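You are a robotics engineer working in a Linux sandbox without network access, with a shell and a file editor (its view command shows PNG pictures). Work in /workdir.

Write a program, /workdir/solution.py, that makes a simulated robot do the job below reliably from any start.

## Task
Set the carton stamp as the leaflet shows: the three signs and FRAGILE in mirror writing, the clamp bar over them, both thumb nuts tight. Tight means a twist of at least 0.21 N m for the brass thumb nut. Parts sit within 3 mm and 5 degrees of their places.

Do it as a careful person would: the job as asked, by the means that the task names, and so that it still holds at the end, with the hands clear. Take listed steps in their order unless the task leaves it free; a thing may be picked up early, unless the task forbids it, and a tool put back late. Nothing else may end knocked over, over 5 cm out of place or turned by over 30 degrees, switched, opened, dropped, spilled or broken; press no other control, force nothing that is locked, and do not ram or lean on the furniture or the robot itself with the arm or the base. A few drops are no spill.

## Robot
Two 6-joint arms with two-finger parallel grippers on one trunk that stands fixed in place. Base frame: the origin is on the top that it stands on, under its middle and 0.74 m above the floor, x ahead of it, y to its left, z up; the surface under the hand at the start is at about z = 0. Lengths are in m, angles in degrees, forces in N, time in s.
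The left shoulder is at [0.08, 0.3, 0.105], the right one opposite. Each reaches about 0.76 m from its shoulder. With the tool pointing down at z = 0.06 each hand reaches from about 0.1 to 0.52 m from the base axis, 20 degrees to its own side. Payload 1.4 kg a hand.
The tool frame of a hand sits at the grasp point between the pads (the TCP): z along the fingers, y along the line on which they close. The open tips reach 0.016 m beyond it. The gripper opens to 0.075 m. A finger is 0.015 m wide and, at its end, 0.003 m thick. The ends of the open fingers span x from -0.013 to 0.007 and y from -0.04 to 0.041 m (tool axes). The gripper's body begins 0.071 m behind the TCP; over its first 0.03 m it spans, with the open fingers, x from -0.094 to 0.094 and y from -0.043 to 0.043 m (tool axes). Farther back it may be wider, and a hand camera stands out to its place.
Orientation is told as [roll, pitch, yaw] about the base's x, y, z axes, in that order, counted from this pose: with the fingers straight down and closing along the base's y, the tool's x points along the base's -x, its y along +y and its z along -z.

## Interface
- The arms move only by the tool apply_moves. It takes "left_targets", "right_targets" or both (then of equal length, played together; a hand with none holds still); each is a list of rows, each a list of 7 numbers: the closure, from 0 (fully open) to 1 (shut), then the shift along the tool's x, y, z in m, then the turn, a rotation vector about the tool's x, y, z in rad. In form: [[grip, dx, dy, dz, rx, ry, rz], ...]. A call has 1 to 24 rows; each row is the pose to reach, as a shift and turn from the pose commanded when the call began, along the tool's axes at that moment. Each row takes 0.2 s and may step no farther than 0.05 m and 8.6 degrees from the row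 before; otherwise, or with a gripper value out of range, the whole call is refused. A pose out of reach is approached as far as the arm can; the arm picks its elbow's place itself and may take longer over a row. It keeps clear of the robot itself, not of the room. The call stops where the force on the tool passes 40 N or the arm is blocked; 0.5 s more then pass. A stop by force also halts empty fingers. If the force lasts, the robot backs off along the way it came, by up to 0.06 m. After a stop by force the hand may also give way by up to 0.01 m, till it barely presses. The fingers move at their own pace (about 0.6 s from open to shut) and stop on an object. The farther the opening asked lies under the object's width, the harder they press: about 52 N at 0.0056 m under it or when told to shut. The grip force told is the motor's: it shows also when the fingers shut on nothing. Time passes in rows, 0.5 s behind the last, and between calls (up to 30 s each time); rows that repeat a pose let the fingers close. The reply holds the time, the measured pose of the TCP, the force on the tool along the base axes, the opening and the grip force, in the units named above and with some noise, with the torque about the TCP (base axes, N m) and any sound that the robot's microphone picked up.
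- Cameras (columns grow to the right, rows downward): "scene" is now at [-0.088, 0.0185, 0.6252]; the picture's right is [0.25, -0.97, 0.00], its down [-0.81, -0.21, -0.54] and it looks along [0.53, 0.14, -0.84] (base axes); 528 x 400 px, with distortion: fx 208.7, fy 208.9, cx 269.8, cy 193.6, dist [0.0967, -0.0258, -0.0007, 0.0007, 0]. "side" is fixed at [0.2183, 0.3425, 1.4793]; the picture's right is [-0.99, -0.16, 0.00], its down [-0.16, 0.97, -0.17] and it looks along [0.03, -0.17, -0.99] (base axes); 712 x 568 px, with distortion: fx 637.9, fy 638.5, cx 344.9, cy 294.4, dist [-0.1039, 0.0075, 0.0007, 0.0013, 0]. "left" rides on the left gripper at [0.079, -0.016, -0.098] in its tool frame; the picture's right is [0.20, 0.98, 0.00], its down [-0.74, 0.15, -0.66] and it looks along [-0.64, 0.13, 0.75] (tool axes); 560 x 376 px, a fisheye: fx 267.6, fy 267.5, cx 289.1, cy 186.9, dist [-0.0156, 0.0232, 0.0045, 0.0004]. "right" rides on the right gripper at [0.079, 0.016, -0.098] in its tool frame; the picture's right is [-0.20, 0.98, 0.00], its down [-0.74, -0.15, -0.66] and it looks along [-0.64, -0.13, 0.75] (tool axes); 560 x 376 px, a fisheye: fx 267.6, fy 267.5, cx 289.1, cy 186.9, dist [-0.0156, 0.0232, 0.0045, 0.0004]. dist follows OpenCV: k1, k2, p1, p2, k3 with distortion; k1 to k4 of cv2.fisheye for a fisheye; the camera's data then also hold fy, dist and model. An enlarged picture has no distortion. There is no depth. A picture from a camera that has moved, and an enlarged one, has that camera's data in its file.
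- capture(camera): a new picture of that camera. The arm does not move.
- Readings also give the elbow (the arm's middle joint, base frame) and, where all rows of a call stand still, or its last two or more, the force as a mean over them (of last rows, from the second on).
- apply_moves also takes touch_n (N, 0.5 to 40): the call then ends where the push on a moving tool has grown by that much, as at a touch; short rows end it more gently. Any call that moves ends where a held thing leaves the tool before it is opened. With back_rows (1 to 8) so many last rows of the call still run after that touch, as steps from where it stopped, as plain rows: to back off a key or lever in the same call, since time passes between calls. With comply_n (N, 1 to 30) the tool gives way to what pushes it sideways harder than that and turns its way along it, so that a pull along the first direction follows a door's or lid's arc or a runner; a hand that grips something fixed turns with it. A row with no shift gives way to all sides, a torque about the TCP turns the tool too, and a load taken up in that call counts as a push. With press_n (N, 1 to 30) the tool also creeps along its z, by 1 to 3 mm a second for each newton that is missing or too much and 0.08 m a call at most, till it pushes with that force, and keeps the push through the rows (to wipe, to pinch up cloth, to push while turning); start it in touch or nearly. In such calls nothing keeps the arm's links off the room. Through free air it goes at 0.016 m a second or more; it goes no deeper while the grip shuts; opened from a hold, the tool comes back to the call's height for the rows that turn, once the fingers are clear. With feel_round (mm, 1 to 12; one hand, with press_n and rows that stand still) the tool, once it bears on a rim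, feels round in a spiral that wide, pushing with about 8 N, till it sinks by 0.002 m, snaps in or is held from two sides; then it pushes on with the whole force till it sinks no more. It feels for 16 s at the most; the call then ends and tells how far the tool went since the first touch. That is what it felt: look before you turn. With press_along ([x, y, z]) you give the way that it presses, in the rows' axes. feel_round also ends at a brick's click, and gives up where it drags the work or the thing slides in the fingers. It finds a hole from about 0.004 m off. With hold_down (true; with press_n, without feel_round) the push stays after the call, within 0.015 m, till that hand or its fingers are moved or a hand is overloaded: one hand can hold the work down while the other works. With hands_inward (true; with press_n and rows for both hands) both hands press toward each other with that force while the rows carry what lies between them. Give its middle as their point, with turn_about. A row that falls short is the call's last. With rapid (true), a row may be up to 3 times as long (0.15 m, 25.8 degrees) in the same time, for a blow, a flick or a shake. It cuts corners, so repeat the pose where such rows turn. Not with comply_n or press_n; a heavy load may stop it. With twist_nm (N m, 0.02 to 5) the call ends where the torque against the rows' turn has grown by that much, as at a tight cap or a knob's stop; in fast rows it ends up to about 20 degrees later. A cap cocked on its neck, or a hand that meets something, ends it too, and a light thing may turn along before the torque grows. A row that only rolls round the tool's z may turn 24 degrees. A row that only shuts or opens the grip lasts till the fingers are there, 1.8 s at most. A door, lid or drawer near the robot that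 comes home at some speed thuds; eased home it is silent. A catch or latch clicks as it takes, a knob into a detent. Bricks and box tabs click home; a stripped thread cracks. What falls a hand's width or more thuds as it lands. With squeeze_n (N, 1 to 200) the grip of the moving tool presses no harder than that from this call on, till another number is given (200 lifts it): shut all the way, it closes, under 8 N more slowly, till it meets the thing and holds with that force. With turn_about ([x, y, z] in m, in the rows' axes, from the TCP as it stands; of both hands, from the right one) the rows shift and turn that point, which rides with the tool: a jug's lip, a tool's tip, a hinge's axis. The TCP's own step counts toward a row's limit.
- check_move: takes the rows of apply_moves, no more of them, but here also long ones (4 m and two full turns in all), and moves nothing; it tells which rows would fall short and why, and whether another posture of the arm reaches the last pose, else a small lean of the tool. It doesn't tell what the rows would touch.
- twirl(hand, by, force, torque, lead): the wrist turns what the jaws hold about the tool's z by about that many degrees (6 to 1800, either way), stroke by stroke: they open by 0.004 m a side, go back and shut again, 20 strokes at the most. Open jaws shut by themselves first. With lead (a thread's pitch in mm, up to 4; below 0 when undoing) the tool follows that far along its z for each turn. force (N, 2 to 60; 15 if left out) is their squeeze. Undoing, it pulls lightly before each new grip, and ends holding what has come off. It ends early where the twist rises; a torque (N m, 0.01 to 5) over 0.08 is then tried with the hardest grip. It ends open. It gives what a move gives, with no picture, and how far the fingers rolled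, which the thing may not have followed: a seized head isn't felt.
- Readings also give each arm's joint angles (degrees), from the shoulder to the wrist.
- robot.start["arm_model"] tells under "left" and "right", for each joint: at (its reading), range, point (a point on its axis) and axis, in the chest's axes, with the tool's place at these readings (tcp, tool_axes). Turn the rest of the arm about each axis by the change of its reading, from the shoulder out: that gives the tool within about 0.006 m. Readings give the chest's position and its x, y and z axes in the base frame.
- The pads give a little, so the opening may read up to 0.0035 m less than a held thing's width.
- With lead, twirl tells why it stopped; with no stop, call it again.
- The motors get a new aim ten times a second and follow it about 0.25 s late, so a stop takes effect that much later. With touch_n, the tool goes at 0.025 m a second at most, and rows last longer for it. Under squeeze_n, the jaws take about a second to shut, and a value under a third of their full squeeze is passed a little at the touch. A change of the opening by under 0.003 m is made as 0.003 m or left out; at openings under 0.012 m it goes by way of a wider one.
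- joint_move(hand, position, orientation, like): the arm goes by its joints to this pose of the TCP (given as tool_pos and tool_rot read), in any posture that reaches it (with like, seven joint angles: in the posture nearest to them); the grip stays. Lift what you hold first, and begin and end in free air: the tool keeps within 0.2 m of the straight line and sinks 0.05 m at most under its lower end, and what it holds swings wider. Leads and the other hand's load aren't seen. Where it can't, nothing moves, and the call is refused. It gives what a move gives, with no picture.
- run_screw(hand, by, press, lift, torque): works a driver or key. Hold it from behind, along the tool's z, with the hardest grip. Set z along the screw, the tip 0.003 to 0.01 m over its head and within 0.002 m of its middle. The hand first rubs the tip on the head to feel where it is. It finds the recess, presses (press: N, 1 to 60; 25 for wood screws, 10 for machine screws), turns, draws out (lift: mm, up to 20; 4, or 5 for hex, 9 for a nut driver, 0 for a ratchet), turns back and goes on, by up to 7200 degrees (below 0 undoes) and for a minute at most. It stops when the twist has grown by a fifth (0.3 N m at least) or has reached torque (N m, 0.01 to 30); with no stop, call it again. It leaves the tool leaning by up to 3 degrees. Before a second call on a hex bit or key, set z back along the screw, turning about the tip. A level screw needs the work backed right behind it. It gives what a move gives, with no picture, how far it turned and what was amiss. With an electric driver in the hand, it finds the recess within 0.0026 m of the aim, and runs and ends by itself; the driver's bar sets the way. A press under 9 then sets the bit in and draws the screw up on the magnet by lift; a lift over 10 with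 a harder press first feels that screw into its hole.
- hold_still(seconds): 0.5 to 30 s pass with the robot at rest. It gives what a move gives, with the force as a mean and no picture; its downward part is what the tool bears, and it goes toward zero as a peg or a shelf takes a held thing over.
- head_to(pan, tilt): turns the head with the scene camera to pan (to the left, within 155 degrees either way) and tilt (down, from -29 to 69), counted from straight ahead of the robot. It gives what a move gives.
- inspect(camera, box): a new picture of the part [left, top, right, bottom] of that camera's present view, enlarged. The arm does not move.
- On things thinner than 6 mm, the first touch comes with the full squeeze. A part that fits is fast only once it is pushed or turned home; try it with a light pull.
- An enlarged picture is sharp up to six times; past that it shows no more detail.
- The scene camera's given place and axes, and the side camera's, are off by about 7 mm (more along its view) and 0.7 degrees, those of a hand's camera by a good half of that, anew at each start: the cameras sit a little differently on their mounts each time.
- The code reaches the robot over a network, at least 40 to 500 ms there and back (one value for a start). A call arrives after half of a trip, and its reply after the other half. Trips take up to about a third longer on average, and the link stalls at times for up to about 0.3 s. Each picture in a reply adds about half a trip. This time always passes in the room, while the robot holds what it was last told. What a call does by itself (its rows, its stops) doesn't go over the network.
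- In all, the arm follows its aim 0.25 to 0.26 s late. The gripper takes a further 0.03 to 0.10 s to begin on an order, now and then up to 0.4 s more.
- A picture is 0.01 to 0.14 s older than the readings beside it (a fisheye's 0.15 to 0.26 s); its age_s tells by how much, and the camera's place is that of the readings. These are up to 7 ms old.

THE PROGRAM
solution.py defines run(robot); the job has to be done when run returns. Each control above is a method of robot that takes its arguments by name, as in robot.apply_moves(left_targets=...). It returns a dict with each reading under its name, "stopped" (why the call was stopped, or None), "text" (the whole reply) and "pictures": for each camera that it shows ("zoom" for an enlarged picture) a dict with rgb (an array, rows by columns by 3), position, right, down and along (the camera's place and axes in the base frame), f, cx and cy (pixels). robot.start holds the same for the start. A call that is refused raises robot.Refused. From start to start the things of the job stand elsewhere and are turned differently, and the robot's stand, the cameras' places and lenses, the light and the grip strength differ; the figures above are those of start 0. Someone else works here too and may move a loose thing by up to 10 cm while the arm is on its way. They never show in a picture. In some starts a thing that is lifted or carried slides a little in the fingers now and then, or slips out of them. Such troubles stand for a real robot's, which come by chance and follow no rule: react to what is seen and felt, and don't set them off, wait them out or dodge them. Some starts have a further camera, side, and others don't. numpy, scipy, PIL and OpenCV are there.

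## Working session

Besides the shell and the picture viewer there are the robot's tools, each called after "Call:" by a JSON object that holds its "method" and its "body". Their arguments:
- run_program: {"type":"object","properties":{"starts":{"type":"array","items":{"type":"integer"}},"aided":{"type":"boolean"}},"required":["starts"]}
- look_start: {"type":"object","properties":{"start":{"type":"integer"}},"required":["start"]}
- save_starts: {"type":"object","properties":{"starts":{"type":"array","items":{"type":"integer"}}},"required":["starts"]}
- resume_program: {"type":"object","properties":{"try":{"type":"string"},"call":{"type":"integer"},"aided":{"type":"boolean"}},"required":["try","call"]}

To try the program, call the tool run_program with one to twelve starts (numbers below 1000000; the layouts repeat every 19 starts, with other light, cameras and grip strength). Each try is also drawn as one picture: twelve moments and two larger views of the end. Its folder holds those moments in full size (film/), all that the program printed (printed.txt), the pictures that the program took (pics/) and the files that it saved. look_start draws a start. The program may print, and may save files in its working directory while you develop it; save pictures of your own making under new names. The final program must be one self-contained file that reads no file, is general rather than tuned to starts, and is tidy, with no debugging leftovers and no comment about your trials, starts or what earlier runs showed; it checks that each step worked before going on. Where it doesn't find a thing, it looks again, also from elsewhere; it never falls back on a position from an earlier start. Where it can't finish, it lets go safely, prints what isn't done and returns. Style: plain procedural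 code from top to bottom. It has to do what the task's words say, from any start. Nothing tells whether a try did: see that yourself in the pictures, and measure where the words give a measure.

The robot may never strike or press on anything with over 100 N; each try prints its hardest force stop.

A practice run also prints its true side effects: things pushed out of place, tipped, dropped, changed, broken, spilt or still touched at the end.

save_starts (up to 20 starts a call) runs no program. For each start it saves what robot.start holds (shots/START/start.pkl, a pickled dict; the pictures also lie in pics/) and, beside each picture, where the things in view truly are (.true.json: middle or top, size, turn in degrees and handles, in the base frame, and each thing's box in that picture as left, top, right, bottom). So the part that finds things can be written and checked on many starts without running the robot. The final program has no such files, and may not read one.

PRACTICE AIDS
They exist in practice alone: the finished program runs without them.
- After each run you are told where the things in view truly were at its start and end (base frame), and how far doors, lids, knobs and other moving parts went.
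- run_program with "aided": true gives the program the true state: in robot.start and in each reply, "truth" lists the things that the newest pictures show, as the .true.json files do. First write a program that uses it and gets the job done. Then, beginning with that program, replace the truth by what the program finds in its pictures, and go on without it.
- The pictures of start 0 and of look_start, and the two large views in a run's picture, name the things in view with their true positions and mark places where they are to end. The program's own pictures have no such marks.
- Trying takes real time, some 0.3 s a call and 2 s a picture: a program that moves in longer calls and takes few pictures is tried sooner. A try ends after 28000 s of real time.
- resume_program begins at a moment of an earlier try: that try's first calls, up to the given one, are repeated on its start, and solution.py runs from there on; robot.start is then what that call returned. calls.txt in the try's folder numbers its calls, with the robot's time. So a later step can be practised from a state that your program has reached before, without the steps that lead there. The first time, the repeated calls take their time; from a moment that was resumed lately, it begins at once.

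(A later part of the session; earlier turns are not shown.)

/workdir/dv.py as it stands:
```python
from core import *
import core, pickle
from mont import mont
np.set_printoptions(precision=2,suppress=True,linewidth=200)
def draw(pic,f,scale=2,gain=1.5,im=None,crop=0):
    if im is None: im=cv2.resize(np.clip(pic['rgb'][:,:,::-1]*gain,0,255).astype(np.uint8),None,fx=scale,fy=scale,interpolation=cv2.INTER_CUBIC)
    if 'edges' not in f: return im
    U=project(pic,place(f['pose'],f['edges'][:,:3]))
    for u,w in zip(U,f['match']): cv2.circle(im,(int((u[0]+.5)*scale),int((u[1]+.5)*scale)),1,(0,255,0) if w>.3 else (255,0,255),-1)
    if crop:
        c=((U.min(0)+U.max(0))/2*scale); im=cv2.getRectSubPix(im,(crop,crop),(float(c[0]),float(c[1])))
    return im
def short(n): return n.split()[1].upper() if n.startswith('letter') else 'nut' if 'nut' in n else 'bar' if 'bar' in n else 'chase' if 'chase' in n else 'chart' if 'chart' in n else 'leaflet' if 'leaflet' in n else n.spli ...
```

```bash
cd /workdir && cat src/p6_find.py src/p6_strays.py src/p7_see.py
```

```text
# ---------------------------------------------------------------- finding the parts in a picture
# Each picture carries "eye", the camera's true pose, "covers", the solids that hide things from
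# it (in its frame), and "doubt", how far off the eye may be in m and in degrees.

PATCH = 56
TABLE_CENTRE, TABLE_HALF = np.array([0.3, 0.0]), np.array([0.3, 0.76])


def top_view(picture, centre, half, height, step):
    """The picture laid onto a level plane (x down the rows, y along them), and where it is valid."""
    xs, ys = (c + np.arange(-round(h / step), round(h / step) + 1) * step for c, h in zip(centre, half))
    points = np.dstack([*np.meshgrid(xs, ys, indexing="ij"), np.full((len(xs), len(ys)), height)])
    seen = place(inv(picture["eye"]), points)
    pixels = project(picture, seen)
    free = np.ones(picture["rgb"].shape[:2], np.uint8)
    for corners in picture["covers"]:
        cv2.fillConvexPoly(free, cv2.convexHull(np.int32(project(picture, corners))), 0)
    valid = in_picture(picture, pixels) & (seen[..., 2] > 0.02) & (sample(free, pixels) > 0)
    return sample(smoothed(picture), pixels) + 3, valid, points[..., :2]


def redness(colours):
    return np.clip((0.74 - colours[..., 1] / colours[..., 0]) / 0.3, 0, 1)


def yellowness(colours):
    return np.clip((0.7 - colours[..., 2] / colours[..., 1]) / 0.16, 0, 1) * (1 - redness(colours))


def blobs(strength, valid, points, least_area, widest):
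    """The middles of the patches of a top view in mm steps that could be a part in full view."""
    mask = np.uint8((strength > 0.5) & valid)
    joined = cv2.morphologyEx(mask, cv2.MORPH_CLOSE, np.ones((5, 5), np.uint8))
    count, labels, stats, _ = cv2.connectedComponentsWithStats(joined)
    inner = cv2.erode(np.uint8(valid), np.ones((9, 9), np.uint8), borderValue=0)
    return [points[(labels == k) & (mask > 0)].mean(0) for k in range(1, count)
            if stats[k, 4] >= least_area and stats[k, 2:4].max() <= widest and inner[labels == k].all()]


@functools.cache
def glyph_templates():
    """Every glyph at every turn, drawn about its middle: (name, yaw, middle) and the drawings."""
    labels, drawings = [], []
    for name, yaw in itertools.product(GLYPHS, range(0, 360, 6)):
        loops = [loop @ turn("z", yaw)[:2, :2].T for loop in glyph_loops(name)]
        moments = [cv2.moments(np.float32(loop / MM)) for loop in loops]
        middle = sum(np.array([m["m10"], m["m01"]]) for m in moments) / sum(m["m00"] for m in moments) * MM
        drawing = np.zeros((4 * PATCH + 4,) * 2, np.float32)
        cv2.fillPoly(drawing, [np.int32(((loop - middle)[:, ::-1] / MM * 4 + 2 * PATCH + 1.5) * 16)
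                               for loop in loops], 1.0, shift=4)
        labels.append((name, yaw, middle))
        drawings.append(cv2.resize(drawing, (PATCH + 1,) * 2, interpolation=cv2.INTER_AREA))
    return labels, np.array(drawings)


def read_glyph(picture, centre):
    """The block whose glyph best matches the red patch at centre: its name, pose and the match."""
    colours, valid, _ = top_view(picture, centre, [PATCH / 2 * MM] * 2, (FACE_Z + GLYPH_Z) / 2, MM)
    labels, drawings = glyph_templates()
    eye = picture["eye"][:3, 3]
    smear = np.int32(np.round((centre - eye[:2]) / (eye[2] - FACE_Z) * 1.3))
    drawings = np.maximum(drawings, np.maximum(np.roll(drawings, smear, (1, 2)), np.roll(drawings, -smear, (1, 2))))
    drawings = unit(gaussian_filter(drawings, (0, 0.7, 0.7)).reshape(len(labels), -1))
    near = np.hypot(*(np.indices(valid.shape) - PATCH / 2)) < 24
    patch = redness(colours) * valid * near
    shifts = list(itertools.product(range(-2, 3), repeat=2))
    matches = drawings @ unit(np.array([np.roll(patch, shift, (0, 1)).ravel() for shift in shifts])).T
    best, shift = np.unravel_index(matches.argmax(), matches.shape)
    name, yaw, middle = labels[best]
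    return name, flat_pose(*(centre - middle - np.array(shifts[shift]) * MM), yaw), matches.max()


def fit_lying(picture, shape, guess, slack, turn_slack):
    """Fits a shape that lies flat near guess. The result's pose is in the table's frame."""
    shift, tilt = picture["doubt"]
    start = inv(picture["eye"]) @ guess
    reach = float(np.clip(slack * picture["f"] / norm(start[:3, 3]), 3, 25))
    spread = [slack + shift] * 2 + [shift, tilt, tilt, turn_slack]
    result = fit_shape(picture, shape, start, spread, [reach, reach / 2 + 1, reach / 4 + 1.5, 2],
                       picture["covers"])
    result["pose"] = picture["eye"] @ result["pose"]
    return result


def fit_part(picture, name, guess, slack=2 * MM, turn_slack=6):
    return fit_lying(picture, functools.partial(part_edges, name), guess, slack, turn_slack)


def merit(result):
    return result["met"] * result["share"]


def best_fit(results):
    return max(results, key=merit)


def cheapest(entry):
    return entry[0]


def flattened(frame):
    return flat_pose(*frame[:2, 3], yaw_of(frame))


def red_patches(picture, centre, half):
    colours, valid, points = top_view(picture, centre, half, (FACE_Z + GLYPH_Z) / 2, MM)
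    return blobs(redness(colours), valid, points, 45, 48)


def yellow_patches(picture, centre, half):
    colours, valid, points = top_view(picture, centre, half, 0.7 * NUT_Z, MM)
    return blobs(yellowness(colours), valid, points, 250, 52)


def block_at(picture, centre):
    """The name and pose of the upright block whose glyph is the red patch at centre, or None."""
    name, frame, match = read_glyph(picture, centre)
    return (name, frame) if match > 0.87 else None


def nut_at(picture, centre):
    """The pose of the nut that lies flat at centre, or None."""
    best = best_fit(fit_part(picture, NUTS[0], flat_pose(*centre, yaw), 3 * MM, 10) for yaw in (0, 15))
    return best["pose"] if best["share"] > 0.5 and best["met"] > 45 else None


def darkness(pictures, centre, half, height):
    """A top view in mm steps of how much darker small spots are than what is round them."""
    total, cover = 0, 0
    for picture in pictures:
        colours, valid, points = top_view(picture, centre, half, height, MM)
        grey = colours.mean(-1)
        around = cv2.morphologyEx(grey, cv2.MORPH_CLOSE, np.ones((27, 27), np.uint8))
        total, cover = total + (1 - grey / around) * valid, cover + valid
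    return np.float32(np.where(cover > 0, total / np.maximum(cover, 1), 0)), cover > 0, points


def spots(dark, inner, outer):
    """How well each place of a top view is a dark disc in a bright ring."""
    ring = outer * np.array([(np.cos(a), np.sin(a)) for a in np.arange(8) * np.pi / 4])
    around = [np.roll(cv2.blur(dark, (3, 3)), np.int32(np.round(shift)), (0, 1)) for shift in ring]
    return cv2.blur(dark, (inner, inner)) - np.sort(around, 0)[-3]


def likely_bars(pictures, centre, half, height, count):
    """The flat poses at which the bar's black knob and its two holes best match the pictures."""
    knobs = spots(darkness(pictures, centre, half, height + 12 * MM)[0], 9, 14)
    dark, valid, points = darkness(pictures, centre, half, height + BAR_Z)
    holes = np.where(valid, cv2.dilate(spots(dark, 5, 9), np.ones((7, 7), np.uint8)), 0.15).astype(np.float32)
    yaws, found = np.arange(-90, 90, 0.5), []
    arms = np.array([turn("z", yaw)[1::-1, 1] * STUDS[0, 1] / MM for yaw in yaws])
    for _ in range(40):
        row, column = np.unravel_index(knobs.argmax(), knobs.shape)
        ends = cv2.remap(holes, *np.float32([(column, row) + arms, (column, row) - arms]).T, cv2.INTER_LINEAR,
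                         borderValue=0.15)
        scores = gaussian_filter(ends.min(1) + 0.3 * ends.max(1), 1.5)
        found.append((-scores.max() * knobs[row, column], flat_pose(*points[row, column], yaws[scores.argmax()], height)))
        cv2.circle(knobs, (int(column), int(row)), 10, -1, -1)
    return [frame for _, frame in sorted(found, key=cheapest)[:count]]


def fit_bar(picture, guess):
    return best_fit(fit_part(picture, "bar", guess @ pose((across * MM, 0, 0)), 3 * MM, 2) for across in (-3, 0, 3))


def best_bar(results):
    """The pose of the best of these fits if it is truly the bar, or None."""
    results = [result for result in results if result["share"] > 0.38 and result["met"] > 70]
    print("bars", [(round(float(r["share"]), 2), round(r["met"])) for r in results])  # DEV
    return best_fit(results)["pose"] if results else None


def likely_places(pictures, edges, centre, half, height, yaws, count):
    """The flat poses at which a shape's edges best follow the edges in the pictures."""
    step = 2 * MM
    field, cover = 0, 0
    for picture in pictures:
        colours, valid, points = top_view(picture, centre, half, height, step / 2)
        colours = cv2.GaussianBlur(np.log(colours + 10), (0, 0), 1.0)
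        slope = cv2.Sobel(colours, cv2.CV_32F, 0, 1) + 1j * cv2.Sobel(colours, cv2.CV_32F, 1, 0)
        doubled = (slope * slope).mean(-1)
        valid = cv2.erode(np.uint8(valid), np.ones((7, 7), np.uint8))
        field, cover = field + doubled / (abs(doubled) + 0.04) * valid, cover + valid
    field = gaussian_filter(field / np.maximum(cover, 1), 1.5)[::2, ::2]
    points = points[::2, ::2]
    size = round(norm(edges[:, :2], axis=1).max() / step) + 1
    votes = []
    for yaw in yaws:
        turned = moved_edges(flat_pose(0, 0, yaw), edges)
        kernel = np.zeros((2 * size + 1,) * 2, complex)
        np.add.at(kernel, tuple(np.int32(np.round(turned[:, :2] / step) + size).T),
                  (turned[:, 6] + 1j * turned[:, 7]) ** 2 * turned[:, 12])
        votes.append(sum(cv2.filter2D(np.float32(part(field)), -1, np.float32(part(kernel)),
                                      borderType=cv2.BORDER_CONSTANT) for part in (np.real, np.imag)))
    best_yaw, votes = np.argmax(votes, 0), np.max(votes, 0)
    places = []
    for _ in range(count):
        row, column = np.unravel_index(votes.argmax(), votes.shape)
        cv2.circle(votes, (int(column), int(row)), 6, -1e9, -1)
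        places.append(flat_pose(*points[row, column], yaws[best_yaw[row, column]]))
    return places
# ---------------------------------------------------------------- finding a part that has fallen
# Wood, red and brass are all warmer in colour than the table and the chase. A stray is a warm
# patch that no known part explains.

STRAY_Z, STRAY_STEP, STRAY_HALF = 18 * MM, 1.5 * MM, 51 * MM


def warmth(colours):
    return np.log((colours[..., 0] + 4) / (colours[..., 2] + 4))


def table_warmth(picture, centre):
    colours, valid, points = top_view(picture, centre, (0.2, 0.2), 0, 4 * MM)
    colours = colours[valid & (abs(points - TABLE_CENTRE) < TABLE_HALF - 0.04).all(-1)]
    if not len(colours):
        return np.inf
    return np.median(warmth(colours[colours.sum(1) >= np.median(colours.sum(1))]))


def solids_near(world, picture, centre, swell=0.0):
    """The known parts near centre as solids in the camera's frame."""
    return [place(inv(picture["eye"]) @ world["parts"][name], corners + swell * np.sign(corners - corners.mean(0)))
            for name in known_at(world, centre, 0.25) for corners in part_solids(name)]


def stray_view(world, picture, centre, half):
    """A top view that is 1 on strays, -1 on what is not warm and 0 where it cannot tell; also its redness."""
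    colours, valid, points = top_view(picture, centre, half, STRAY_Z, STRAY_STEP)
    covers = picture["covers"] + solids_near(world, picture, centre, picture["doubt"][0] / 2)
    unexplained = top_view(dict(picture, covers=covers), centre, half, STRAY_Z, STRAY_STEP)[1]
    warm = np.clip((warmth(colours) - table_warmth(picture, centre) - 0.18) / 0.06, -1, 1)
    return np.minimum(warm, unexplained) * valid, redness(colours) * (warm > 0) * unexplained, points


def strays(world, picture, centre, half):
    """The middles of the strays on the table, the nearest to centre first."""
    evidence, _, points = stray_view(world, picture, centre, half)
    mask = cv2.morphologyEx(np.uint8(evidence > 0), cv2.MORPH_OPEN, np.ones((5, 5), np.uint8))
    count, labels, stats, _ = cv2.connectedComponentsWithStats(mask)
    middles = [points[labels == k].mean(0) for k in range(1, count)
               if stats[k, 4] * STRAY_STEP ** 2 > 130 * MM ** 2 and stats[k, 2:4].max() * STRAY_STEP < 0.11]
    return sorted((middle for middle in middles if (abs(middle - TABLE_CENTRE) < TABLE_HALF).all()),
                  key=lambda middle: norm(middle - centre))


@functools.cache
def all_turns():
    """Rotations about 15 degrees apart, but for half a turn about z."""
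    tilts = np.degrees(np.arccos(np.linspace(1, -1, 180)))
    return Rotation.from_euler("ZYZ", [(137.5 * k, tilt, yaw) for k, tilt in enumerate(tilts)
                                       for yaw in range(0, 180, 15)], degrees=True).as_matrix()


def draw_solids(solids, eye, centre):
    """What convex solids cover of the top view round a stray."""
    drawing = np.zeros((round(2 * STRAY_HALF / STRAY_STEP) + 1,) * 2, np.uint8)
    for corners in solids:
        flat = eye[:2] + (corners - eye)[:, :2] * (STRAY_Z - eye[2]) / (corners[:, 2:] - eye[2])
        pixels = (flat - centre + STRAY_HALF)[:, ::-1] / STRAY_STEP
        cv2.fillConvexPoly(drawing, cv2.convexHull(np.int32(16 * pixels)), 1, shift=4)
    return drawing.ravel() > 0


def likely_poses(world, picture, name, centre, count):
    """The poses in which a block's or a nut's outline best covers the stray at centre."""
    evidence, red, _ = stray_view(world, picture, centre, [STRAY_HALF] * 2)
    eye, floor = picture["eye"][:3, 3], 11 * MM if on_chase(world, centre) else 0
    sight = (np.r_[centre, STRAY_Z] - eye) / (STRAY_Z - eye[2])
    solids = block_solids(name, -0.6 * MM) if name in GLYPHS else [prism(NUT_RADIUS - MM, MM, NUT_Z - MM, 12)]
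    face = box_corners(*(solids[-1].max(0) * (sign, sign, 0) + (0, 0, z) for sign, z in ((-1, FACE_Z), (1, GLYPH_Z))))
    frames, bodies, faces = [], [], []
    for rotation in all_turns():
        frame = pose(rotation=rotation) @ pose(-part_middle(name))
        frame[:3, 3] += eye + sight * (floor - place(frame, np.vstack(solids))[:, 2].min() - eye[2])
        body = draw_solids([place(frame, corners) for corners in solids], eye, centre)
        facing = (eye - place(frame, face[0])) @ rotation[:, 2] > 0
        frames.append(frame)
        bodies.append(body)
        faces.append(draw_solids([place(frame, face)] * (name in GLYPHS), eye, centre) & (facing | ~body))
    shifts = list(itertools.product(range(-6, 7), repeat=2))
    scores = sum(np.float32(drawings) @ np.float32([np.roll(view, shift, (0, 1)).ravel() for shift in shifts]).T
                 for drawings, view in ((bodies, evidence), (faces, 2 * red)))
    best, poses = scores.max(1), []
    for _ in range(count):
        k = best.argmax()
        poses.append(pose(np.r_[shifts[scores[k].argmax()], 0] * -STRAY_STEP) @ frames[k])
        alike = abs((all_turns() * all_turns()[k]).sum(1))
        best[(alike[:, 2] > 0.96) & ((alike[:, 0] > 0.96) | (name in NUTS))] = -np.inf
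    return poses


def fit_fallen(world, picture, name, guess, slack):
    """Fits a part that may lie any way up. The result's pose is in the table's frame."""
    start = inv(picture["eye"]) @ guess
    reach = slack * picture["f"] / norm(start[:3, 3])
    result = fit_shape(picture, functools.partial(part_edges, name), start, [2 * slack] * 3 + [8] * 3,
                       [reach, reach / 2 + 1, reach / 3 + 1, reach / 4 + 1, 2],
                       picture["covers"] + solids_near(world, picture, guess[:2, 3]),
                       pivot=start @ pose(part_middle(name)))
    result["pose"] = picture["eye"] @ result["pose"]
    return result
# ---------------------------------------------------------------- the hand cameras


def mount(arm, errors=None):
    """The hand camera's true pose in the tool frame."""
    errors = arm["errors"] if errors is None else errors
    return pose(TIPS) @ from_vector(errors[15:]) @ pose(-TIPS) @ arm["camera"]


def shoot(arm, focus=None, span=0.07):
    """A picture of the hand camera; with focus, an enlarged one, span wide at that point of the tool frame."""
    name, lens, swivel = arm["name"], arm["lens"], np.eye(4)
    if focus is None:
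        picture = arm["robot"].capture(camera=name)["pictures"][name]
    else:
        point = place(inv(arm["camera"]), focus)
        half = np.clip(span / 2 / norm(point) * lens["f"], 45, 150)
        centre = np.clip(project(lens, point), half, np.array(lens["rgb"].shape[1::-1]) - half)
        box = np.int32(np.r_[centre - half, centre + half]).tolist()
        picture = arm["robot"].inspect(camera=name, box=box)["pictures"]["zoom"]
        swivel[:3, :3] = (inv(arm["read"] @ arm["told_camera"]) @ camera_pose(picture))[:3, :3]
    joints = joint_angles(arm, camera_pose(picture) @ inv(arm["told_camera"] @ swivel))
    in_tool = mount(arm) @ swivel
    solids = hand_solids(arm["width"])
    if arm["holds"] and focus is None:
        solids += [place(arm["held"], corners) for corners in part_solids(arm["holds"])]
    covers = [place(inv(in_tool), corners) for corners in solids]
    return dict(picture, joints=joints, swivel=swivel, in_tool=in_tool, covers=covers,
                eye=true_tool(arm, joints) @ in_tool, doubt=(2 * MM, 0.5))


def measure_camera(arm):
    """Measures from the open fingertips where the camera sits on the hand."""
    picture = shoot(arm, TIPS - (0, 0, 0.01), 0.115)
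    shape = functools.partial(fingertip_edges, arm["width"])
    start = inv(picture["in_tool"])
    turns = likely_turns(picture, moved_edges(start, shape(picture["in_tool"][:3, 3])), 45, 3)
    best = best_fit(fit_shape(picture, shape, start, [5 * MM] * 3 + [0.3] * 3, [14, 8, 5, 3, 2],
                              pivot=start @ pose(TIPS), guess=each @ start) for each in turns)
    if best["share"] < 0.65:
        return False
    arm["camera"] = inv(picture["swivel"] @ best["pose"])
    return True


def fit_errors(arm, chase):
    """Finds the arm's errors that best explain its sights of the chase."""
    def misses(scaled):
        errors = scaled * ERROR_SIZES
        found = [scaled]
        for joints, seen in arm["sights"]:
            miss = to_vector(inv(chase) @ true_tool(arm, joints, errors) @ mount(arm, errors) @ seen)
            found.append(miss / np.repeat([0.5 * MM, np.radians(0.15)], 3) * 0.2 / norm(seen[:3, 3]))
        return np.concatenate(found)

    fit = least_squares(misses, arm["errors"] / ERROR_SIZES, loss="soft_l1", f_scale=2.0, xtol=1e-4)
    arm["errors"] = fit.x * ERROR_SIZES
    arm["from_world"] = inv(from_vector(arm["errors"][:6]))
    return abs(fit.fun[len(ERROR_SIZES):]).reshape(-1, 6).max(1)


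def sight_chase(picture, chase):
    """Fits the empty chase in a picture whose eye is only roughly known. The pose is in its frame."""
    start = inv(picture["eye"]) @ chase
    edges = moved_edges(start, chase_edges(inv(start)[:3, 3]))
    turns = likely_turns(picture, edges[~hidden(edges[:, :3], np.zeros(3), picture["covers"])], 50, 6)
    return best_fit(fit_shape(picture, chase_edges, each @ start, [0.015] * 3 + [4] * 3, [12, 8, 5, 3, 2, 2],
                              picture["covers"]) for each in turns)
```

```bash
cd /workdir && cat src/p8_plan.py src/p9_survey.py
```

```text
# ---------------------------------------------------------------- moving about

CARRY_Z = 0.05
# The cards at the back stand at least this far behind the chase's middle, and they lean away
# from the robot by this many m for each m of height.
CARDS_BEHIND, CARD_SLOPE = 0.135, 0.7
STAND_ROOM, POLE_ROOM = 0.2, 0.19


@functools.cache
def hand_points(opening):
    """Points all over the fingers, then on the gripper's body and the camera, in the tool frame."""
    heights = np.r_[np.arange(FINGER[0][0], -8, -2), -12, -20, -35, -58]
    sections = np.array([np.interp(-heights, [-s[0] for s in FINGER], column) for column in zip(*FINGER)]).T
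    fingers = [(x, sign * (opening / 2 / MM + y), z) for z, low, high, thickness in sections
               for x in np.linspace(low, high, 5) for y in (0.3, thickness) for sign in (1, -1)]
    body = box_corners((-94, -50, -101), (10, 50, -71))
    camera = box_corners((65, -38, -125), (105, 38, -85))
    return np.vstack([fingers, body, camera]) * MM


def reach_back(tool, opening=FULL_OPENING):
    """How far ahead a leaning card must stand to be clear of the hand."""
    return (place(tool, hand_points(opening)) @ (1, 0, -CARD_SLOPE)).max()


def drawn_in(world, arm, tool):
    """The nearest pose that is well clear of the arm's stand, the head's pole and the cards."""
    outward = (tool[:3, 3] - shoulder(arm)) * (1, 1, 0)
    radius, outward = norm(outward), unit(outward)
    tool = pose(outward * max(STAND_ROOM - radius, 0)) @ tool
    tool = pose((max(POLE_ROOM - norm(tool[:2, 3]), 0), 0, 0)) @ tool
    for _ in np.arange(STAND_ROOM, radius, 0.005):
        joints = joints_for(arm, tool)
        if reach_back(tool) < world["back"] and joints[2] > 28 and joints[3] < JOINT_HIGH[3] - 2:
            break
        tool = pose(-0.005 * outward) @ tool
    return tool


def way_to(world, arm, end):
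    """Joint waypoints from the present aim to a true pose, swinging round the arm's stand."""
    start = aimed(arm)
    step = to_vector(inv(start) @ end)
    if norm(step[:3]) < 0.06 and np.degrees(norm(step[3:])) < 20:
        return straight(arm, start, end)
    ends = [drawn_in(world, arm, tool) for tool in (start, end)]
    joints = [joint_angles(arm, tool) for tool in ends]
    offsets = [tool[:3, 3] - shoulder(arm) for tool in ends]
    polar = np.array([(np.degrees(np.arctan2(y, x)), np.hypot(x, y), z) for x, y, z in offsets])
    middle = []
    for share in np.linspace(0, 1, 17):
        angle, radius, height = polar[0] + share * (polar[1] - polar[0])
        rotation = tool_pose(arm, joints[0] + share * (joints[1] - joints[0]))[:3, :3]
        tool = pose(shoulder(arm) + turn("z", angle) @ (radius, 0, height), rotation)
        middle.append(joints_for(arm, drawn_in(world, arm, tool)))
    return straight(arm, start, ends[0]) + middle + straight(arm, ends[1], end)


def sinking(arm, start, end, stride):
    """Rows straight down, led by the lag so that the arm comes to rest at end."""
    waypoints = np.array(straight(arm, start, end))
    waypoints[:, [0, 4, 5]] = waypoints[-1, [0, 4, 5]]
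    return paced(arm, waypoints + SINKING * LAG, stride)


def approach_path(world, arm, target, drop=0.0):
    """Rows that bring the tool to rest at target, sinking the last drop straight down.

    Every joint comes from the same side each time, so that its friction leaves the same lag.
    """
    top = raised(target, drop)
    goal, ready = joints_for(arm, target), joints_for(arm, top)
    ready[[0, 4, 5]] = goal[[0, 4, 5]]
    wound = ready - SINKING * np.maximum(2.2 * SLACK - abs(goal - ready), 0)
    path = paced(arm, way_to(world, arm, true_tool(arm, wound)))
    path += path[-1:] + paced(arm, [wound, ready + SINKING * LAG], 0.012)
    if drop:
        path += sinking(arm, top, target, 0.012)
    return path + path[-1:]


def approach(world, arm, target, drop=0.0, **options):
    if arm["adrift"]:
        set_aim(arm)
    return play(arm, approach_path(world, arm, target, drop), **options)


def travel(world, arm, target):
    if arm["adrift"]:
        set_aim(arm)
    return play(arm, paced(arm, way_to(world, arm, target)))


def rise(arm, height):
    """Lifts the hand straight up by height, also if something stops it on the way."""
    end = aimed(arm)[2, 3] + height
    for _ in range(3):
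        start = aimed(arm)
        play(arm, paced(arm, straight(arm, start, raised(start, end - start[2, 3])), 0.02))
        if not arm["reply"]["stopped"]:
            break


def hand_pose(position, yaw, pitch=0.0, roll=0.0):
    return pose(position, turn("z", yaw) @ turn("y", pitch) @ turn("x", roll) @ DOWN)


def park(world, arm):
    """Swings the arm out to its own side, clear of the other one."""
    if not arm["parked"]:
        swing = 80 * arm["side"]
        travel(world, arm, hand_pose(shoulder(arm) + turn("z", swing) @ (0.22, 0, 0.02), swing))
        arm["parked"] = True


def make_way(world, arm):
    for other in world["arms"]:
        if other is not arm:
            park(world, other)


def take_turn(world, arm):
    make_way(world, arm)
    arm["parked"] = False


def viewing_pose(arm, point, yaw, pitch, roll, distance):
    """The tool pose at which the camera sees point just past the fingertips."""
    tool = hand_pose((0, 0, 0), yaw, pitch, roll)
    sight = arm["camera"][:3, 3] + distance * unit(np.array([-0.4, 0, 1]))
    return pose(point - place(tool, sight)) @ tool


def can_hover(world, arm, tool):
    """Whether the hand can wait at this pose, high above everything, with room to spare."""
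    return (tool[2, 3] > 0.1 and tool[1, 3] * arm["side"] > -0.14 and joint_room(arm, tool) > 9
            and np.allclose(drawn_in(world, arm, tool), tool))


def calibration_poses(world, arm, count):
    """Views of the chase from postures that differ as much as can be."""
    options = itertools.product((-0.06, 0, 0.06), range(-180, 180, 30), (-32, -16, 0), (-15, 0, 15), (0.24, 0.3))
    tools = [viewing_pose(arm, place(world["chase"], (0, y, 0)), *view) for y, *view in options]
    tools = [tool for tool in tools if can_hover(world, arm, tool)]
    joints = np.array([joints_for(arm, tool) for tool in tools]) * (1.5, 1, 1, 1, 1.5, 0.5)
    chosen = [int(norm(joints - joints.mean(0), axis=1).argmin())]
    while len(chosen) < count:
        chosen.append(int(norm(joints[:, None] - joints[chosen], axis=2).min(1).argmax()))
    return [tools[k] for k in sorted(chosen, key=lambda k: joints[k, 5])]


def calibrate(world, arm, count):
    """Measures the camera's mount and, from count views, the arm's errors. Tells whether that worked."""
    take_turn(world, arm)
    arm["sights"], mounted = [], False
    for tool in calibration_poses(world, arm, count):
        approach(world, arm, tool)
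        mounted = mounted or measure_camera(arm)
        picture = shoot(arm)
        sight = sight_chase(picture, world["chase"])
        print("sight", arm["name"], mounted, round(sight["share"], 2), round(sight["met"]))  # DEV
        if mounted and sight["share"] > 0.5 and sight["met"] > 120:
            arm["sights"].append((picture["joints"], sight["pose"]))
            misses = fit_errors(arm, world["chase"])
            print("calibrated", misses.round(1), (arm["errors"] / ERROR_SIZES).round(1))  # DEV
    return len(arm["sights"]) >= 5 and np.median(misses) < 3


def anchor(world):
    """Moves the table's frame, which so far follows the head camera, onto the arms' stands."""
    left, right = (place(from_vector(arm["errors"][:6]), shoulder(arm)) for arm in world["arms"])
    x, y, _ = left - right
    shift = flat_pose(shoulder(world["arms"][0])[0], 0, math.degrees(math.atan2(x, y))) @ flat_pose(*-(left + right)[:2] / 2)
    world["parts"] = {name: shift @ frame for name, frame in world["parts"].items()}
    world["chase"], world["head_error"] = shift @ world["chase"], shift @ world["head_error"]
    for arm in world["arms"]:
        fit_errors(arm, world["chase"])
    print("anchor", (to_vector(shift) * 1e3).round(), (world["chase"][:2, 3] * 1e3).round())  # DEV
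# ---------------------------------------------------------------- keeping track of the parts


def known_at(world, point, reach):
    return [name for name, frame in world["parts"].items() if norm(frame[:2, 3] - point) < reach]


def on_chase(world, point):
    return world["chase"] is not None and (abs(place(inv(world["chase"]), (*point, 0))[:2]) < CHASE_HALF).all()


def note(world, name, frame):
    """Files a part's pose; whatever was thought to lie in that very place is not there."""
    for other in known_at(world, frame[:2, 3], 0.015):
        if other not in world["done"]:
            del world["parts"][other]
    world["parts"][name] = frame


def scan(world, picture, centre, half, wanted=None):
    """Notes the blocks and nuts that a picture shows on the table."""
    for middle in red_patches(picture, centre, half):
        block = None if on_chase(world, middle) else block_at(picture, middle)
        if block and block[0] not in world["done"]:
            note(world, *block)
    for middle in yellow_patches(picture, centre, half):
        names = [name for name in known_at(world, middle, 0.025) if name in NUTS]
        names += sorted((name for name in NUTS if name not in world["parts"]), key=lambda name: name != wanted)
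        frame = nut_at(picture, middle) if names and not on_chase(world, middle) else None
        if frame is not None:
            note(world, names[0], frame)


def head_zoom(world, corners):
    """An enlarged picture of the head camera that shows these points."""
    whole = world["head"]
    pixels = project(whole, place(inv(world["head_error"] @ camera_pose(whole)), corners))
    size = np.array(whole["rgb"].shape[1::-1])
    low = np.clip(pixels.min(0), 0, size - 40)
    box = np.int32(np.r_[low, np.clip(pixels.max(0) + 1, low + 40, size)]).tolist()
    picture = world["robot"].inspect(camera="scene", box=box)["pictures"]["zoom"]
    return dict(picture, eye=world["head_error"] @ camera_pose(picture), covers=[], doubt=(8 * MM, 0.7))


def head_close_up(world, name, frame):
    low, high = part_box(name)
    return head_zoom(world, place(frame, box_corners(low - 0.02, high + 0.02)))


def head_pictures(world, pan):
    """Enlarged pictures of the whole table, taken while both arms stand aside."""
    for arm in world["arms"]:
        park(world, arm)
    world["robot"].head_to(pan=pan, tilt=55)
    world["head"] = world["robot"].capture(camera="scene")["pictures"]["scene"]
    half, pictures = TABLE_HALF / (2, 6) + 0.03, []
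    for cell in itertools.product((-1 / 2, 1 / 2), np.arange(-5, 6, 2) / 6):
        centre = TABLE_CENTRE + cell * TABLE_HALF
        picture = head_zoom(world, box_corners(np.r_[centre - half, 0], np.r_[centre + half, GLYPH_Z]))
        pictures.append(dict(picture, area=(centre, half)))
    return pictures


def find_chase(world, pictures):
    """The pose of the chase as the head camera sees it, or None."""
    shape = functools.partial(chase_edges, filled=filled(world))
    for guess in likely_places(pictures, shape(np.array([0, 0, 9])), TABLE_CENTRE, TABLE_HALF, PLATE_Z,
                               range(-180, 180, 3), 6):
        result = fit_lying(head_close_up(world, "chase", guess), shape, guess, 5 * MM, 3)
        print("head chase", round(result["share"], 2), (result["pose"][:3, 3] * 1e3).round())  # DEV
        if result["share"] > 0.55:
            return result["pose"]
    return None


def survey(world, pictures, wanted=None):
    """Notes all the parts that the head camera's pictures show."""
    for picture in pictures:
        scan(world, picture, *picture["area"], wanted)
    if "bar" not in world["parts"]:
        frame = best_bar([fit_bar(head_close_up(world, "bar", guess), guess)
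                          for guess in likely_bars(pictures, TABLE_CENTRE, TABLE_HALF, 0, 4)])
        if frame is not None:
            world["parts"]["bar"] = flattened(frame)


def bar_in(picture, centre):
    """The pose of the bar if it lies near centre in a hand camera's picture, or None."""
    return best_bar([fit_bar(picture, guess) for guess in likely_bars([picture], centre, (0.25, 0.25), 0, 4)])


def lookouts(world, around):
    """Hand poses that look over the table, each with its arm and the point in view, nearest first."""
    found = []
    for arm, swing, (radius, pitch) in itertools.product(world["arms"], (95, 55, 15, -25, -65),
                                                         ((0.2, 12), (0.33, -12))):
        outward = turn("z", swing * arm["side"])[:, 0]
        tool = hand_pose(shoulder(arm) + radius * outward, swing * arm["side"], pitch)
        found.append((arm, drawn_in(world, arm, tool), (shoulder(arm) + (radius + 0.04) * outward)[:2]))
    return sorted(found, key=lambda entry: norm(entry[2] - around))


def sweep(world, wanted, views):
    """Looks for a part with the hand cameras."""
    for arm, tool, centre in views:
        if wanted in world["parts"]:
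            break
        take_turn(world, arm)
        arm["opening"] = FULL_OPENING
        approach(world, arm, tool)
        picture = shoot(arm)
        scan(world, picture, centre, (0.2, 0.2), wanted)
        frame = bar_in(picture, centre) if wanted == "bar" else None
        if frame is not None:
            world["parts"]["bar"] = frame
    return wanted in world["parts"]


def search(world, wanted):
    """Looks for a part near where it was last, then with the head camera, then everywhere."""
    views = lookouts(world, world["lost"].pop(wanted, world["chase"][:2, 3]))
    print("search", wanted)  # DEV
    if sweep(world, wanted, views[:3]):
        return True
    survey(world, head_pictures(world, 10), wanted)
    if sweep(world, wanted, views[3:]):
        return True
    world["parts"] = {name: frame for name, frame in world["parts"].items() if name in world["done"] or name == "bar"}
    survey(world, head_pictures(world, -10), wanted)
    return sweep(world, wanted, views)


def lose(world, name, near):
    world["parts"].pop(name, None)
    world["lost"][name] = near[:2, 3]
```

```bash
cd /workdir && cat src/pa_grasp.py src/pz_run.py xp.py dev_solution.py
```

```text
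# ---------------------------------------------------------------- choosing grasps
# A grasp holds the arm, the tool's pose in the part's frame, the part's width between the
# fingers, the opening on the way down, and a cost.

LEANS = [(pitch, roll) for pitch in (0, -10, -20, -29, 12, 24) for roll in (0, -11, 11)]
STROKE = 180


def make_grasp(arm, name, yaw, pitch, roll, aside=0.0):
    """A grasp from above with the hand turned and leaning; aside moves the part along the fingers' width."""
    if name in GLYPHS:
        width, depth, middle = 2 * block_size(name)[2 if yaw % 180 else 1], 13.5 * MM, aside - 3.5 * MM
    elif name == "bar":
        width, depth, middle = 2 * KNOB_RADIUS, BAR_Z + 2 * MM, -2 * MM
    else:
        width, depth, middle = 2 * NUT_RADIUS * np.cos(np.radians(15)), 2.5 * MM, 0.0
    opening = round(width + (10 + abs(roll) / 4) * MM, 4)
    tool = hand_pose((0, 0, 0), yaw, pitch, roll)
    x, y, _ = place(tool, (middle, 0, 8 * MM))
    tool[:3, 3] = -x, -y, depth - place(tool, hand_points(opening))[:, 2].min()
    return dict(arm=arm, tool=tool, width=width, opening=opening, yaw=yaw, lean=np.hypot(pitch, roll),
                cost=abs(pitch) / 20 + max(pitch, 0) / 10 + abs(roll) / 3 + abs(aside) / 0.01)


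def all_grasps(world, name, final=False):
    """Every way to hold a part or, with final, those in which it can be set in its place."""
    yaws = range(0, 360, 90 if name in GLYPHS else 30)
    leans, asides = LEANS, (0,)
    if final and name in NUTS:
        leans = LEANS[:1]
    elif final:
        yaws = (0, 180) if name == "bar" else yaws if name in SIGNS else (90, 270)
        leans = [(pitch, roll) for pitch, roll in LEANS if not roll]
        asides = (0,) if name in (*SIGNS, "bar") else (-2.5 * MM, 0, 2 * MM)
    return [make_grasp(arm, name, yaw, *lean, aside)
            for arm, yaw, lean, aside in itertools.product(world["arms"], yaws, leans, asides)]


def obstacles(world, skip):
    """Boxes (pose, lowest corner, highest corner) round everything on the table but skip."""
    boxes = []
    for name, frame in {**world["parts"], "chase": world["chase"]}.items():
        if name != skip:
            low, high = part_box(name)
            if name in GLYPHS:
                top = np.r_[block_size(name)[[2, 1]], FACE_Z]
                boxes.append((frame, top * (-1, -1, 0), top))
                high = np.r_[high[:2], SHOULDER_Z]
            boxes.append((frame, low, high))
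    return boxes


def clearance(points, boxes):
    gaps = [1.0]
    for frame, low, high in boxes:
        local = (points - frame[:3, 3]) @ frame[:3, :3]
        gaps.append(norm(np.maximum(np.maximum(low - local, local - high), 0), axis=1).min())
    return min(gaps)


def robot_clearance(world, points):
    """The distance of points from the arms' stands and the head's pole."""
    columns = [(shoulder(arm)[:2], 0.05, 0.11) for arm in world["arms"]] + [((0, 0), 0.035, 1.0)]
    return min(np.hypot(norm(points[:, :2] - centre, axis=1), np.maximum(points[:, 2] - height, 0)).min()
               - radius for centre, radius, height in columns)


def grasp_cost(world, grasp, frame, boxes):
    """How awkward it is to hold a part that lies at frame; infinite if it cannot be done."""
    arm, tool = grasp["arm"], frame @ grasp["tool"]
    if tool[1, 3] * arm["side"] < -0.24:
        return np.inf
    room = min(joint_room(arm, tool), joint_room(arm, raised(tool, CARRY_Z - frame[2, 3])))
    beyond = reach_back(tool, grasp["opening"]) - world["back"]
    if room < 3 or beyond > max(frame[0, 3] + 0.02 - world["back"], 0):
        return np.inf
    points = place(tool, hand_points(grasp["opening"]))
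    boxes = [box for box in boxes if norm(box[0][:2, 3] - frame[:2, 3]) < norm(box[2]) + 0.1]
    gap = min(clearance(points, boxes), clearance(place(tool, hand_points(grasp["width"] - MM)), boxes))
    own_gap = robot_clearance(world, points)
    if gap < 2 * MM or own_gap < -5 * MM:
        return np.inf
    failures = sum(4 * max(1 - norm(to_vector(inv(tool) @ failed) / np.repeat([0.05, 1], 3)), 0)
                   for failed in arm["failures"])
    return (max(12 - room, 0) / 6 + max(beyond, 0) / 0.02 + max(6 * MM - gap, 0) / (2 * MM) + failures
            + max(0.03 - own_gap, 0) / 0.01 + max(-0.1 - tool[1, 3] * arm["side"], 0) / 0.04)


def ranked(world, grasps, frame, boxes):
    """The grasps that work on a part at frame, best first, as (cost, grasp)."""
    costs = [(grasp["cost"] + grasp_cost(world, grasp, frame, boxes), grasp) for grasp in grasps]
    return sorted((entry for entry in costs if entry[0] < np.inf), key=cheapest)


def robot_allows(world, grasp, frame, margin):
    """Close to its own body, asks the robot whether the hand can come down on a part, margin aside too."""
    arm, tool = grasp["arm"], frame @ grasp["tool"]
    links = np.linspace(shoulder(arm), place(tool, WRIST), 12)[6:]
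    if robot_clearance(world, np.vstack([place(tool, hand_points(grasp["opening"])), links])) > 0.06:
        return True
    make_way(world, arm)
    trial = dict(arm, opening=grasp["opening"])
    way = way_to(world, arm, raised(tool, CARRY_Z))
    rows = [np.clip(way[k], JOINT_LOW + 1, JOINT_HIGH - 1) for k in np.int32(np.linspace(0, len(way) - 1, 14))]
    rows += [joints_for(arm, pose(turn("z", angle)[:, 0] * margin + (0, 0, height)) @ tool)
             for height in (CARRY_Z, 0) for angle in range(0, 360, 72)]
    return "every row is in reach" in arm["robot"].check_move(**rows_for(trial, rows))["text"]


def free_spots(world, name, boxes):
    """Poses on the bare table at which a part can be put down for a new grasp."""
    low, high = part_box(name)
    outline = np.array(list(itertools.product(np.linspace(low[0], high[0], 3),
                                              np.linspace(low[1], high[1], 15 if name == "bar" else 3), [0])))
    yaws = (-15, 0, 15, 165, 180, 195) if name == "bar" else range(0, 360, 30)
    spots = []
    for x, y in itertools.product(np.arange(0.16, world["back"], 0.03), np.arange(-0.48, 0.49, 0.04)):
        for yaw in yaws:
            spot = flat_pose(x, y, yaw)
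            points = place(spot, outline)
            gap = min(clearance(points, boxes), robot_clearance(world, points) - 0.09)
            if gap > 0.012:
                spots.append((max(0.045 - gap, 0) / 0.01, spot))
            elif name != "bar":
                break
    return spots


def stroke_pose(arm, nut, yaw):
    """The tool's pose round a nut, turned by yaw from the middle of the wrist's range."""
    x, y, _ = nut[:3, 3] - shoulder(arm)
    grip = make_grasp(arm, NUTS[0], math.degrees(math.atan2(y, x)) + yaw, 0, 0)["tool"]
    return pose(nut[:3, 3]) @ grip


def goals_of(world, name, grasp):
    """The poses in which this grasp can leave a part in its place; a symmetric part has several."""
    chase, arm = world["chase"], grasp["arm"]
    if name in POCKETS:
        return [chase @ POCKETS[name] @ flat_pose(0, 0, yaw) for yaw in ((0, 180) if name == "I" else (0,))]
    if name == "bar":
        return [chase @ BAR_SEAT @ flat_pose(0, 0, yaw) for yaw in (0, 180)]
    taken = [world["parts"][nut][:2, 3] for nut in NUTS if nut in world["done"]]
    seats = [chase @ pose(stud + (0, 0, NUT_SEAT_Z)) for stud in STUDS]
    return [stroke_pose(arm, seat, STROKE / 2) @ inv(grasp["tool"]) for seat in seats
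            if all(norm(seat[:2, 3] - point) > 0.05 for point in taken)
            and all(joint_room(arm, stroke_pose(arm, seat, yaw * STROKE)) > 6 for yaw in (-0.5, 0, 0.5))]


def plan_move(world, name, margin):
    """The best grasp for a part and where to take it: to its place, or to a spot for a new grasp."""
    frame, boxes = flattened(world["parts"][name]), obstacles(world, name)
    finals = [(grasp["cost"] + grasp_cost(world, grasp, goal, boxes), grasp, goal)
              for grasp in all_grasps(world, name, True) for goal in goals_of(world, name, grasp)]
    finals = sorted((entry for entry in finals if entry[0] < np.inf), key=cheapest)
    direct = sorted(((cost + grasp_cost(world, grasp, frame, boxes), grasp, goal) for cost, grasp, goal in finals),
                    key=cheapest)
    best = next((entry for entry in direct if entry[0] < np.inf and robot_allows(world, entry[1], frame, margin)),
                (np.inf, None, None))
    detour = 6 if name == "bar" else 3
    if best[0] < detour + 1:
        return best[1:]
    allowed = (entry for entry in ranked(world, all_grasps(world, name), frame, boxes)
               if robot_allows(world, entry[1], frame, margin))
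    firsts = list(itertools.islice(allowed, 4))
    for spot_cost, spot in free_spots(world, name, boxes) if firsts and finals else ():
        spot_cost += detour + norm(spot[:2, 3] - finals[0][2][:2, 3]) + norm(spot[:2, 3] - frame[:2, 3])
        for first_cost, first in firsts:
            if spot_cost + first_cost < best[0]:
                cost = spot_cost + first_cost + grasp_cost(world, first, spot, boxes)
                for final_cost, final, _ in finals[:8]:
                    if cost + final_cost < best[0]:
                        total = cost + final_cost + 2 * grasp_cost(world, final, spot, boxes)
                        best = min(best, (total, first, spot), key=cheapest)
    return best[1:]
# ---------------------------------------------------------------- the job

STEPS = (*SIGNS, *WORD, "bar", *NUTS)


def new_arm(robot, name, side):
    lens = robot.start["pictures"][name]
    arm = dict(robot=robot, name=name, side=side, lens=lens, opening=FULL_OPENING, adrift=True, parked=False,
               holds=None, failures=[], errors=np.zeros(len(ERROR_SIZES)), from_world=np.eye(4))
    take_reading(arm, robot.start)
    arm["aim"] = arm["read"]
    arm["camera"] = arm["told_camera"] = inv(arm["read"]) @ camera_pose(lens)
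    return arm


def new_world(robot):
    return dict(robot=robot, arms=[new_arm(robot, "left", 1), new_arm(robot, "right", -1)],
                parts={}, lost={}, done=[], chase=None, back=0.46, head_error=np.eye(4))


def get_ready(world):
    """Finds the chase and the parts, and measures both arms. Tells whether that worked."""
    for pan in (0, 25, -25):
        pictures = head_pictures(world, pan)
        chase = find_chase(world, pictures)
        if chase is not None:
            break
    else:
        return False
    world["chase"], world["back"] = flattened(chase), chase[0, 3] + CARDS_BEHIND
    world["head_error"] = raised(np.eye(4), -chase[2, 3])
    survey(world, [dict(picture, eye=world["head_error"] @ picture["eye"]) for picture in pictures])
    if not all(calibrate(world, arm, 7) or calibrate(world, arm, 12) for arm in world["arms"]):
        return False
    anchor(world)
    world["back"] = world["chase"][0, 3] + CARDS_BEHIND
    return "bar" in world["parts"] or search(world, "bar")


def do_job(world):
    if not get_ready(world):
        return
    DEV_MARK(world, "ready")  # DEV
    for name in STEPS:
        if not set_part(world, name):
            return
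        world["done"].append(name)
        DEV_MARK(world, name)  # DEV


def run(robot):
    world = new_world(robot)
    do_job(world)
    for arm in world["arms"]:
        park(world, arm)
    missing = [name for name in STEPS if name not in world["done"]]
    print("Not done: " + ", ".join(missing) if missing else "The stamp is set.")
from dv import *
import core
V=lambda T:(to_vector(T)*[1e3,1e3,1e3,57.3,57.3,57.3]).round(1)
def dump(w,f='state.pkl'):
    strip=lambda d:{k:v for k,v in d.items() if k not in('robot','reply')}
    def sa(a):
        a=strip(a)
        if 'grasp' in a: a['grasp']={k:v for k,v in a['grasp'].items() if k!='arm'}
        return a
    pickle.dump(dict(strip(w),arms=[sa(a) for a in w['arms']]),open(f,'wb'))
def undump(robot,f):
    w=pickle.load(open(f,'rb')); w['robot']=robot
    for a in w['arms']:
        a['robot']=robot; a['reply']=robot.start
        if 'grasp' in a: a['grasp']['arm']=a
    return w
def mark(w,tag):
    w['robot'].hold_still(seconds=.5); dump(w,f'state_{tag}.pkl')
import hashlib,sys,copy,os,glob,builtins,time
LOG=[]; STATE={}; CALLS=[]
def _key(rgb): return hashlib.md5(np.ascontiguousarray(rgb).tobytes()).hexdigest()
def _log(kind,pic,arm=None):
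    w=STATE.get('w'); fr=sys._getframe(2)
    e=dict(kind=kind,by=fr.f_code.co_name,up=fr.f_back.f_code.co_name,name=fr.f_locals.get('name'),key=_key(pic['rgb']),pic={k:v for k,v in pic.items() if k not in('rgb','smooth')},truth=STATE.get('truth'),clock=STATE.get('clock'))
    if arm: e['arm']=copy.deepcopy({k:v for k,v in arm.items() if k not in('robot','reply','grasp','lens','sights')})
    if w: e.update(parts=copy.deepcopy(w['parts']),lost=copy.deepcopy(w['lost']),done=list(w['done']),chase=w['chase'])
    LOG.append(e)
def install():
    _shoot,_hz,_nw=core.shoot,core.head_zoom,core.new_world
    def shoot(arm,*a,**k): p=_shoot(arm,*a,**k); _log('hand',p,arm); return p
    def head_zoom(w,*a,**k): p=_hz(w,*a,**k); _log('head',p); return p
    def new_world(r): STATE['w']=_nw(r); return STATE['w']
    core.shoot,core.head_zoom,core.new_world=shoot,head_zoom,new_world
    core.DEV_MARK=lambda w,tag: dump(w,f"state_{tag.replace(' ','_')}.pkl") or core.print('MARK',tag,STATE['n'])
    f=open('trace.txt','w')
    def pr(*a):
        builtins.print(f"[{STATE.get('n',0)} {STATE.get('clock',0):.0f}]",*a,file=f,flush=True)
        if str(a[0]).split(' ')[0].isupper() and a[0] not in('PLAN','MARK') or str(a[0]).startswith(('Not done','The stamp')): builtins.print(f"[{STATE.get('n',0)}]",*a)
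    core.print=pr
class Spy:
    def __init__(s,r): s._r=r; s.start=r.start; s.Refused=r.Refused
    def __getattr__(s,n):
        f=getattr(s._r,n)
        def g(**k):
            STATE['n']=STATE.get('n',0)+1
            r=f(**k); STATE['clock']=r.get('clock',STATE.get('clock',0))
            CALLS.append(dict(n=STATE['n'],call=n,args=k,by=sys._getframe(2).f_code.co_name,reply={a:b for a,b in r.items() if a not in('pictures','truth')},aims={a['name']:a['aim'].copy() for a in STATE['w']['arms']} if 'w' in STATE else None))
            if r.get('pictures'): STATE['truth']=r.get('truth')
            if r.get('stopped') and 'torque grew' not in r['stopped']: core.print('STOP',n,r['stopped'][:110])
            if n=='apply_moves' and 'short' in r['text']: core.print('SHORT',[l for l in r['text'].split('\n') if 'short' in l],[r[a+'_force'] for a in('left','right') if a+'_targets' in k])
            if n=='check_move' and 'every row is in reach' not in r['text']: core.print('check',r['text'][:200].replace('\n',' '))
            snd=[l for l in r['text'].split('\n') if 'sound' in l or 'heard' in l]
            if snd: core.print('SOUND',snd)
            return r
        return g
def dev_run(robot):
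    install()
    try: core.run(Spy(robot))
    finally: pickle.dump(LOG,open('log.pkl','wb')); pickle.dump(CALLS,open('calls.pkl','wb'))
def dev_resume(robot,f,fun,n=0):
    install(); STATE['n']=n; STATE['w']=w=undump(Spy(robot),f)
    try: fun(w)
    finally: pickle.dump(LOG,open('log.pkl','wb')); pickle.dump(CALLS,open('calls.pkl','wb'))
def load(run):
    d=f'/workdir/runs/{run}'; L=pickle.load(open(d+'/log.pkl','rb'))
    if not os.path.exists(d+'/index.pkl'): pickle.dump({_key(cv2.imread(f)[:,:,::-1]):f for f in glob.glob(d+'/pics/*.png')},open(d+'/index.pkl','wb'))
    ix=pickle.load(open(d+'/index.pkl','rb'))
    for e in L: e['file']=ix.get(e['key']); e['run']=run
    return L
def picture(e): return dict(e['pic'],rgb=np.ascontiguousarray(cv2.imread(e['file'])[:,:,::-1]))
def drop(w,n,xy,pitch=0,height=.05,roll=0):
    for _ in range(3):
        if n not in w['parts'] and not core.search(w,n): return
        g,goal=core.plan_move(w,n,.01); arm=g['arm']
        if core.pick(w,n,g): break
    else: return
    if xy is None: xy=core.drawn_in(dict(back=.4),arm,raised(core.held_pose(arm),.03)@inv(arm['held']))[:2,3]
    elif len(xy)==3: xy=place(w['chase'],xy)[:2]
    sw=np.degrees(np.arctan2(*(xy-shoulder(arm)[:2])[::-1]))
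    yaws=[yaw_of(goal@g['tool']@pose(rotation=DOWN))]*int(goal[2,3]>0 and not pitch)+[sw+80,sw-80,sw+45,sw-45,sw]
    for yaw in yaws:
        t=hand_pose((0,0,0),yaw,pitch,roll); pts=place(t@arm['held'],box_corners(*part_box(n)))
        t[:3,3]=np.r_[xy-pts[:,:2].mean(0),height-pts[:,2].min()]
        if joint_room(arm,raised(t,.03))>3: break
    else: core.print('NOWAY',n); t=aimed(arm)
    core.approach(w,arm,t,max(.06-height,0)); arm['holds']=None; core.set_grip(arm,g['width']+.012); core.rise(arm,.06)
    core.lose(w,n,t); arm['opening']=FULL_OPENING
    return arm,xy
def views(w,arm,n,xy,k=2):
    sw=np.degrees(np.arctan2(*(xy-shoulder(arm)[:2])[::-1])); pt=np.r_[xy,.015]; c=0
    for yaw in (sw,sw+75,sw-75,sw+40):
        ts=[t for t in (viewing_pose(arm,pt,yaw,p,0,.2) for p in (-10,-25)) if joint_room(arm,t)>5]
        if not ts or c>=k: continue
        c+=1; core.approach(w,arm,ts[0]); name=n; core.shoot(arm)
        T=[t for t in STATE['truth'] if short(t['name'])==(n if n not in NUTS else 'nut')]
        if T: pt=np.array(min(T,key=lambda t:norm(np.array(t['centre'])-pt))['centre']); core.print('truth',n,pt)
        core.shoot(arm,place(inv(where(arm)),pt),.11)
import sys; sys.path.insert(0,'/workdir')
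import xp
run=xp.dev_run
```

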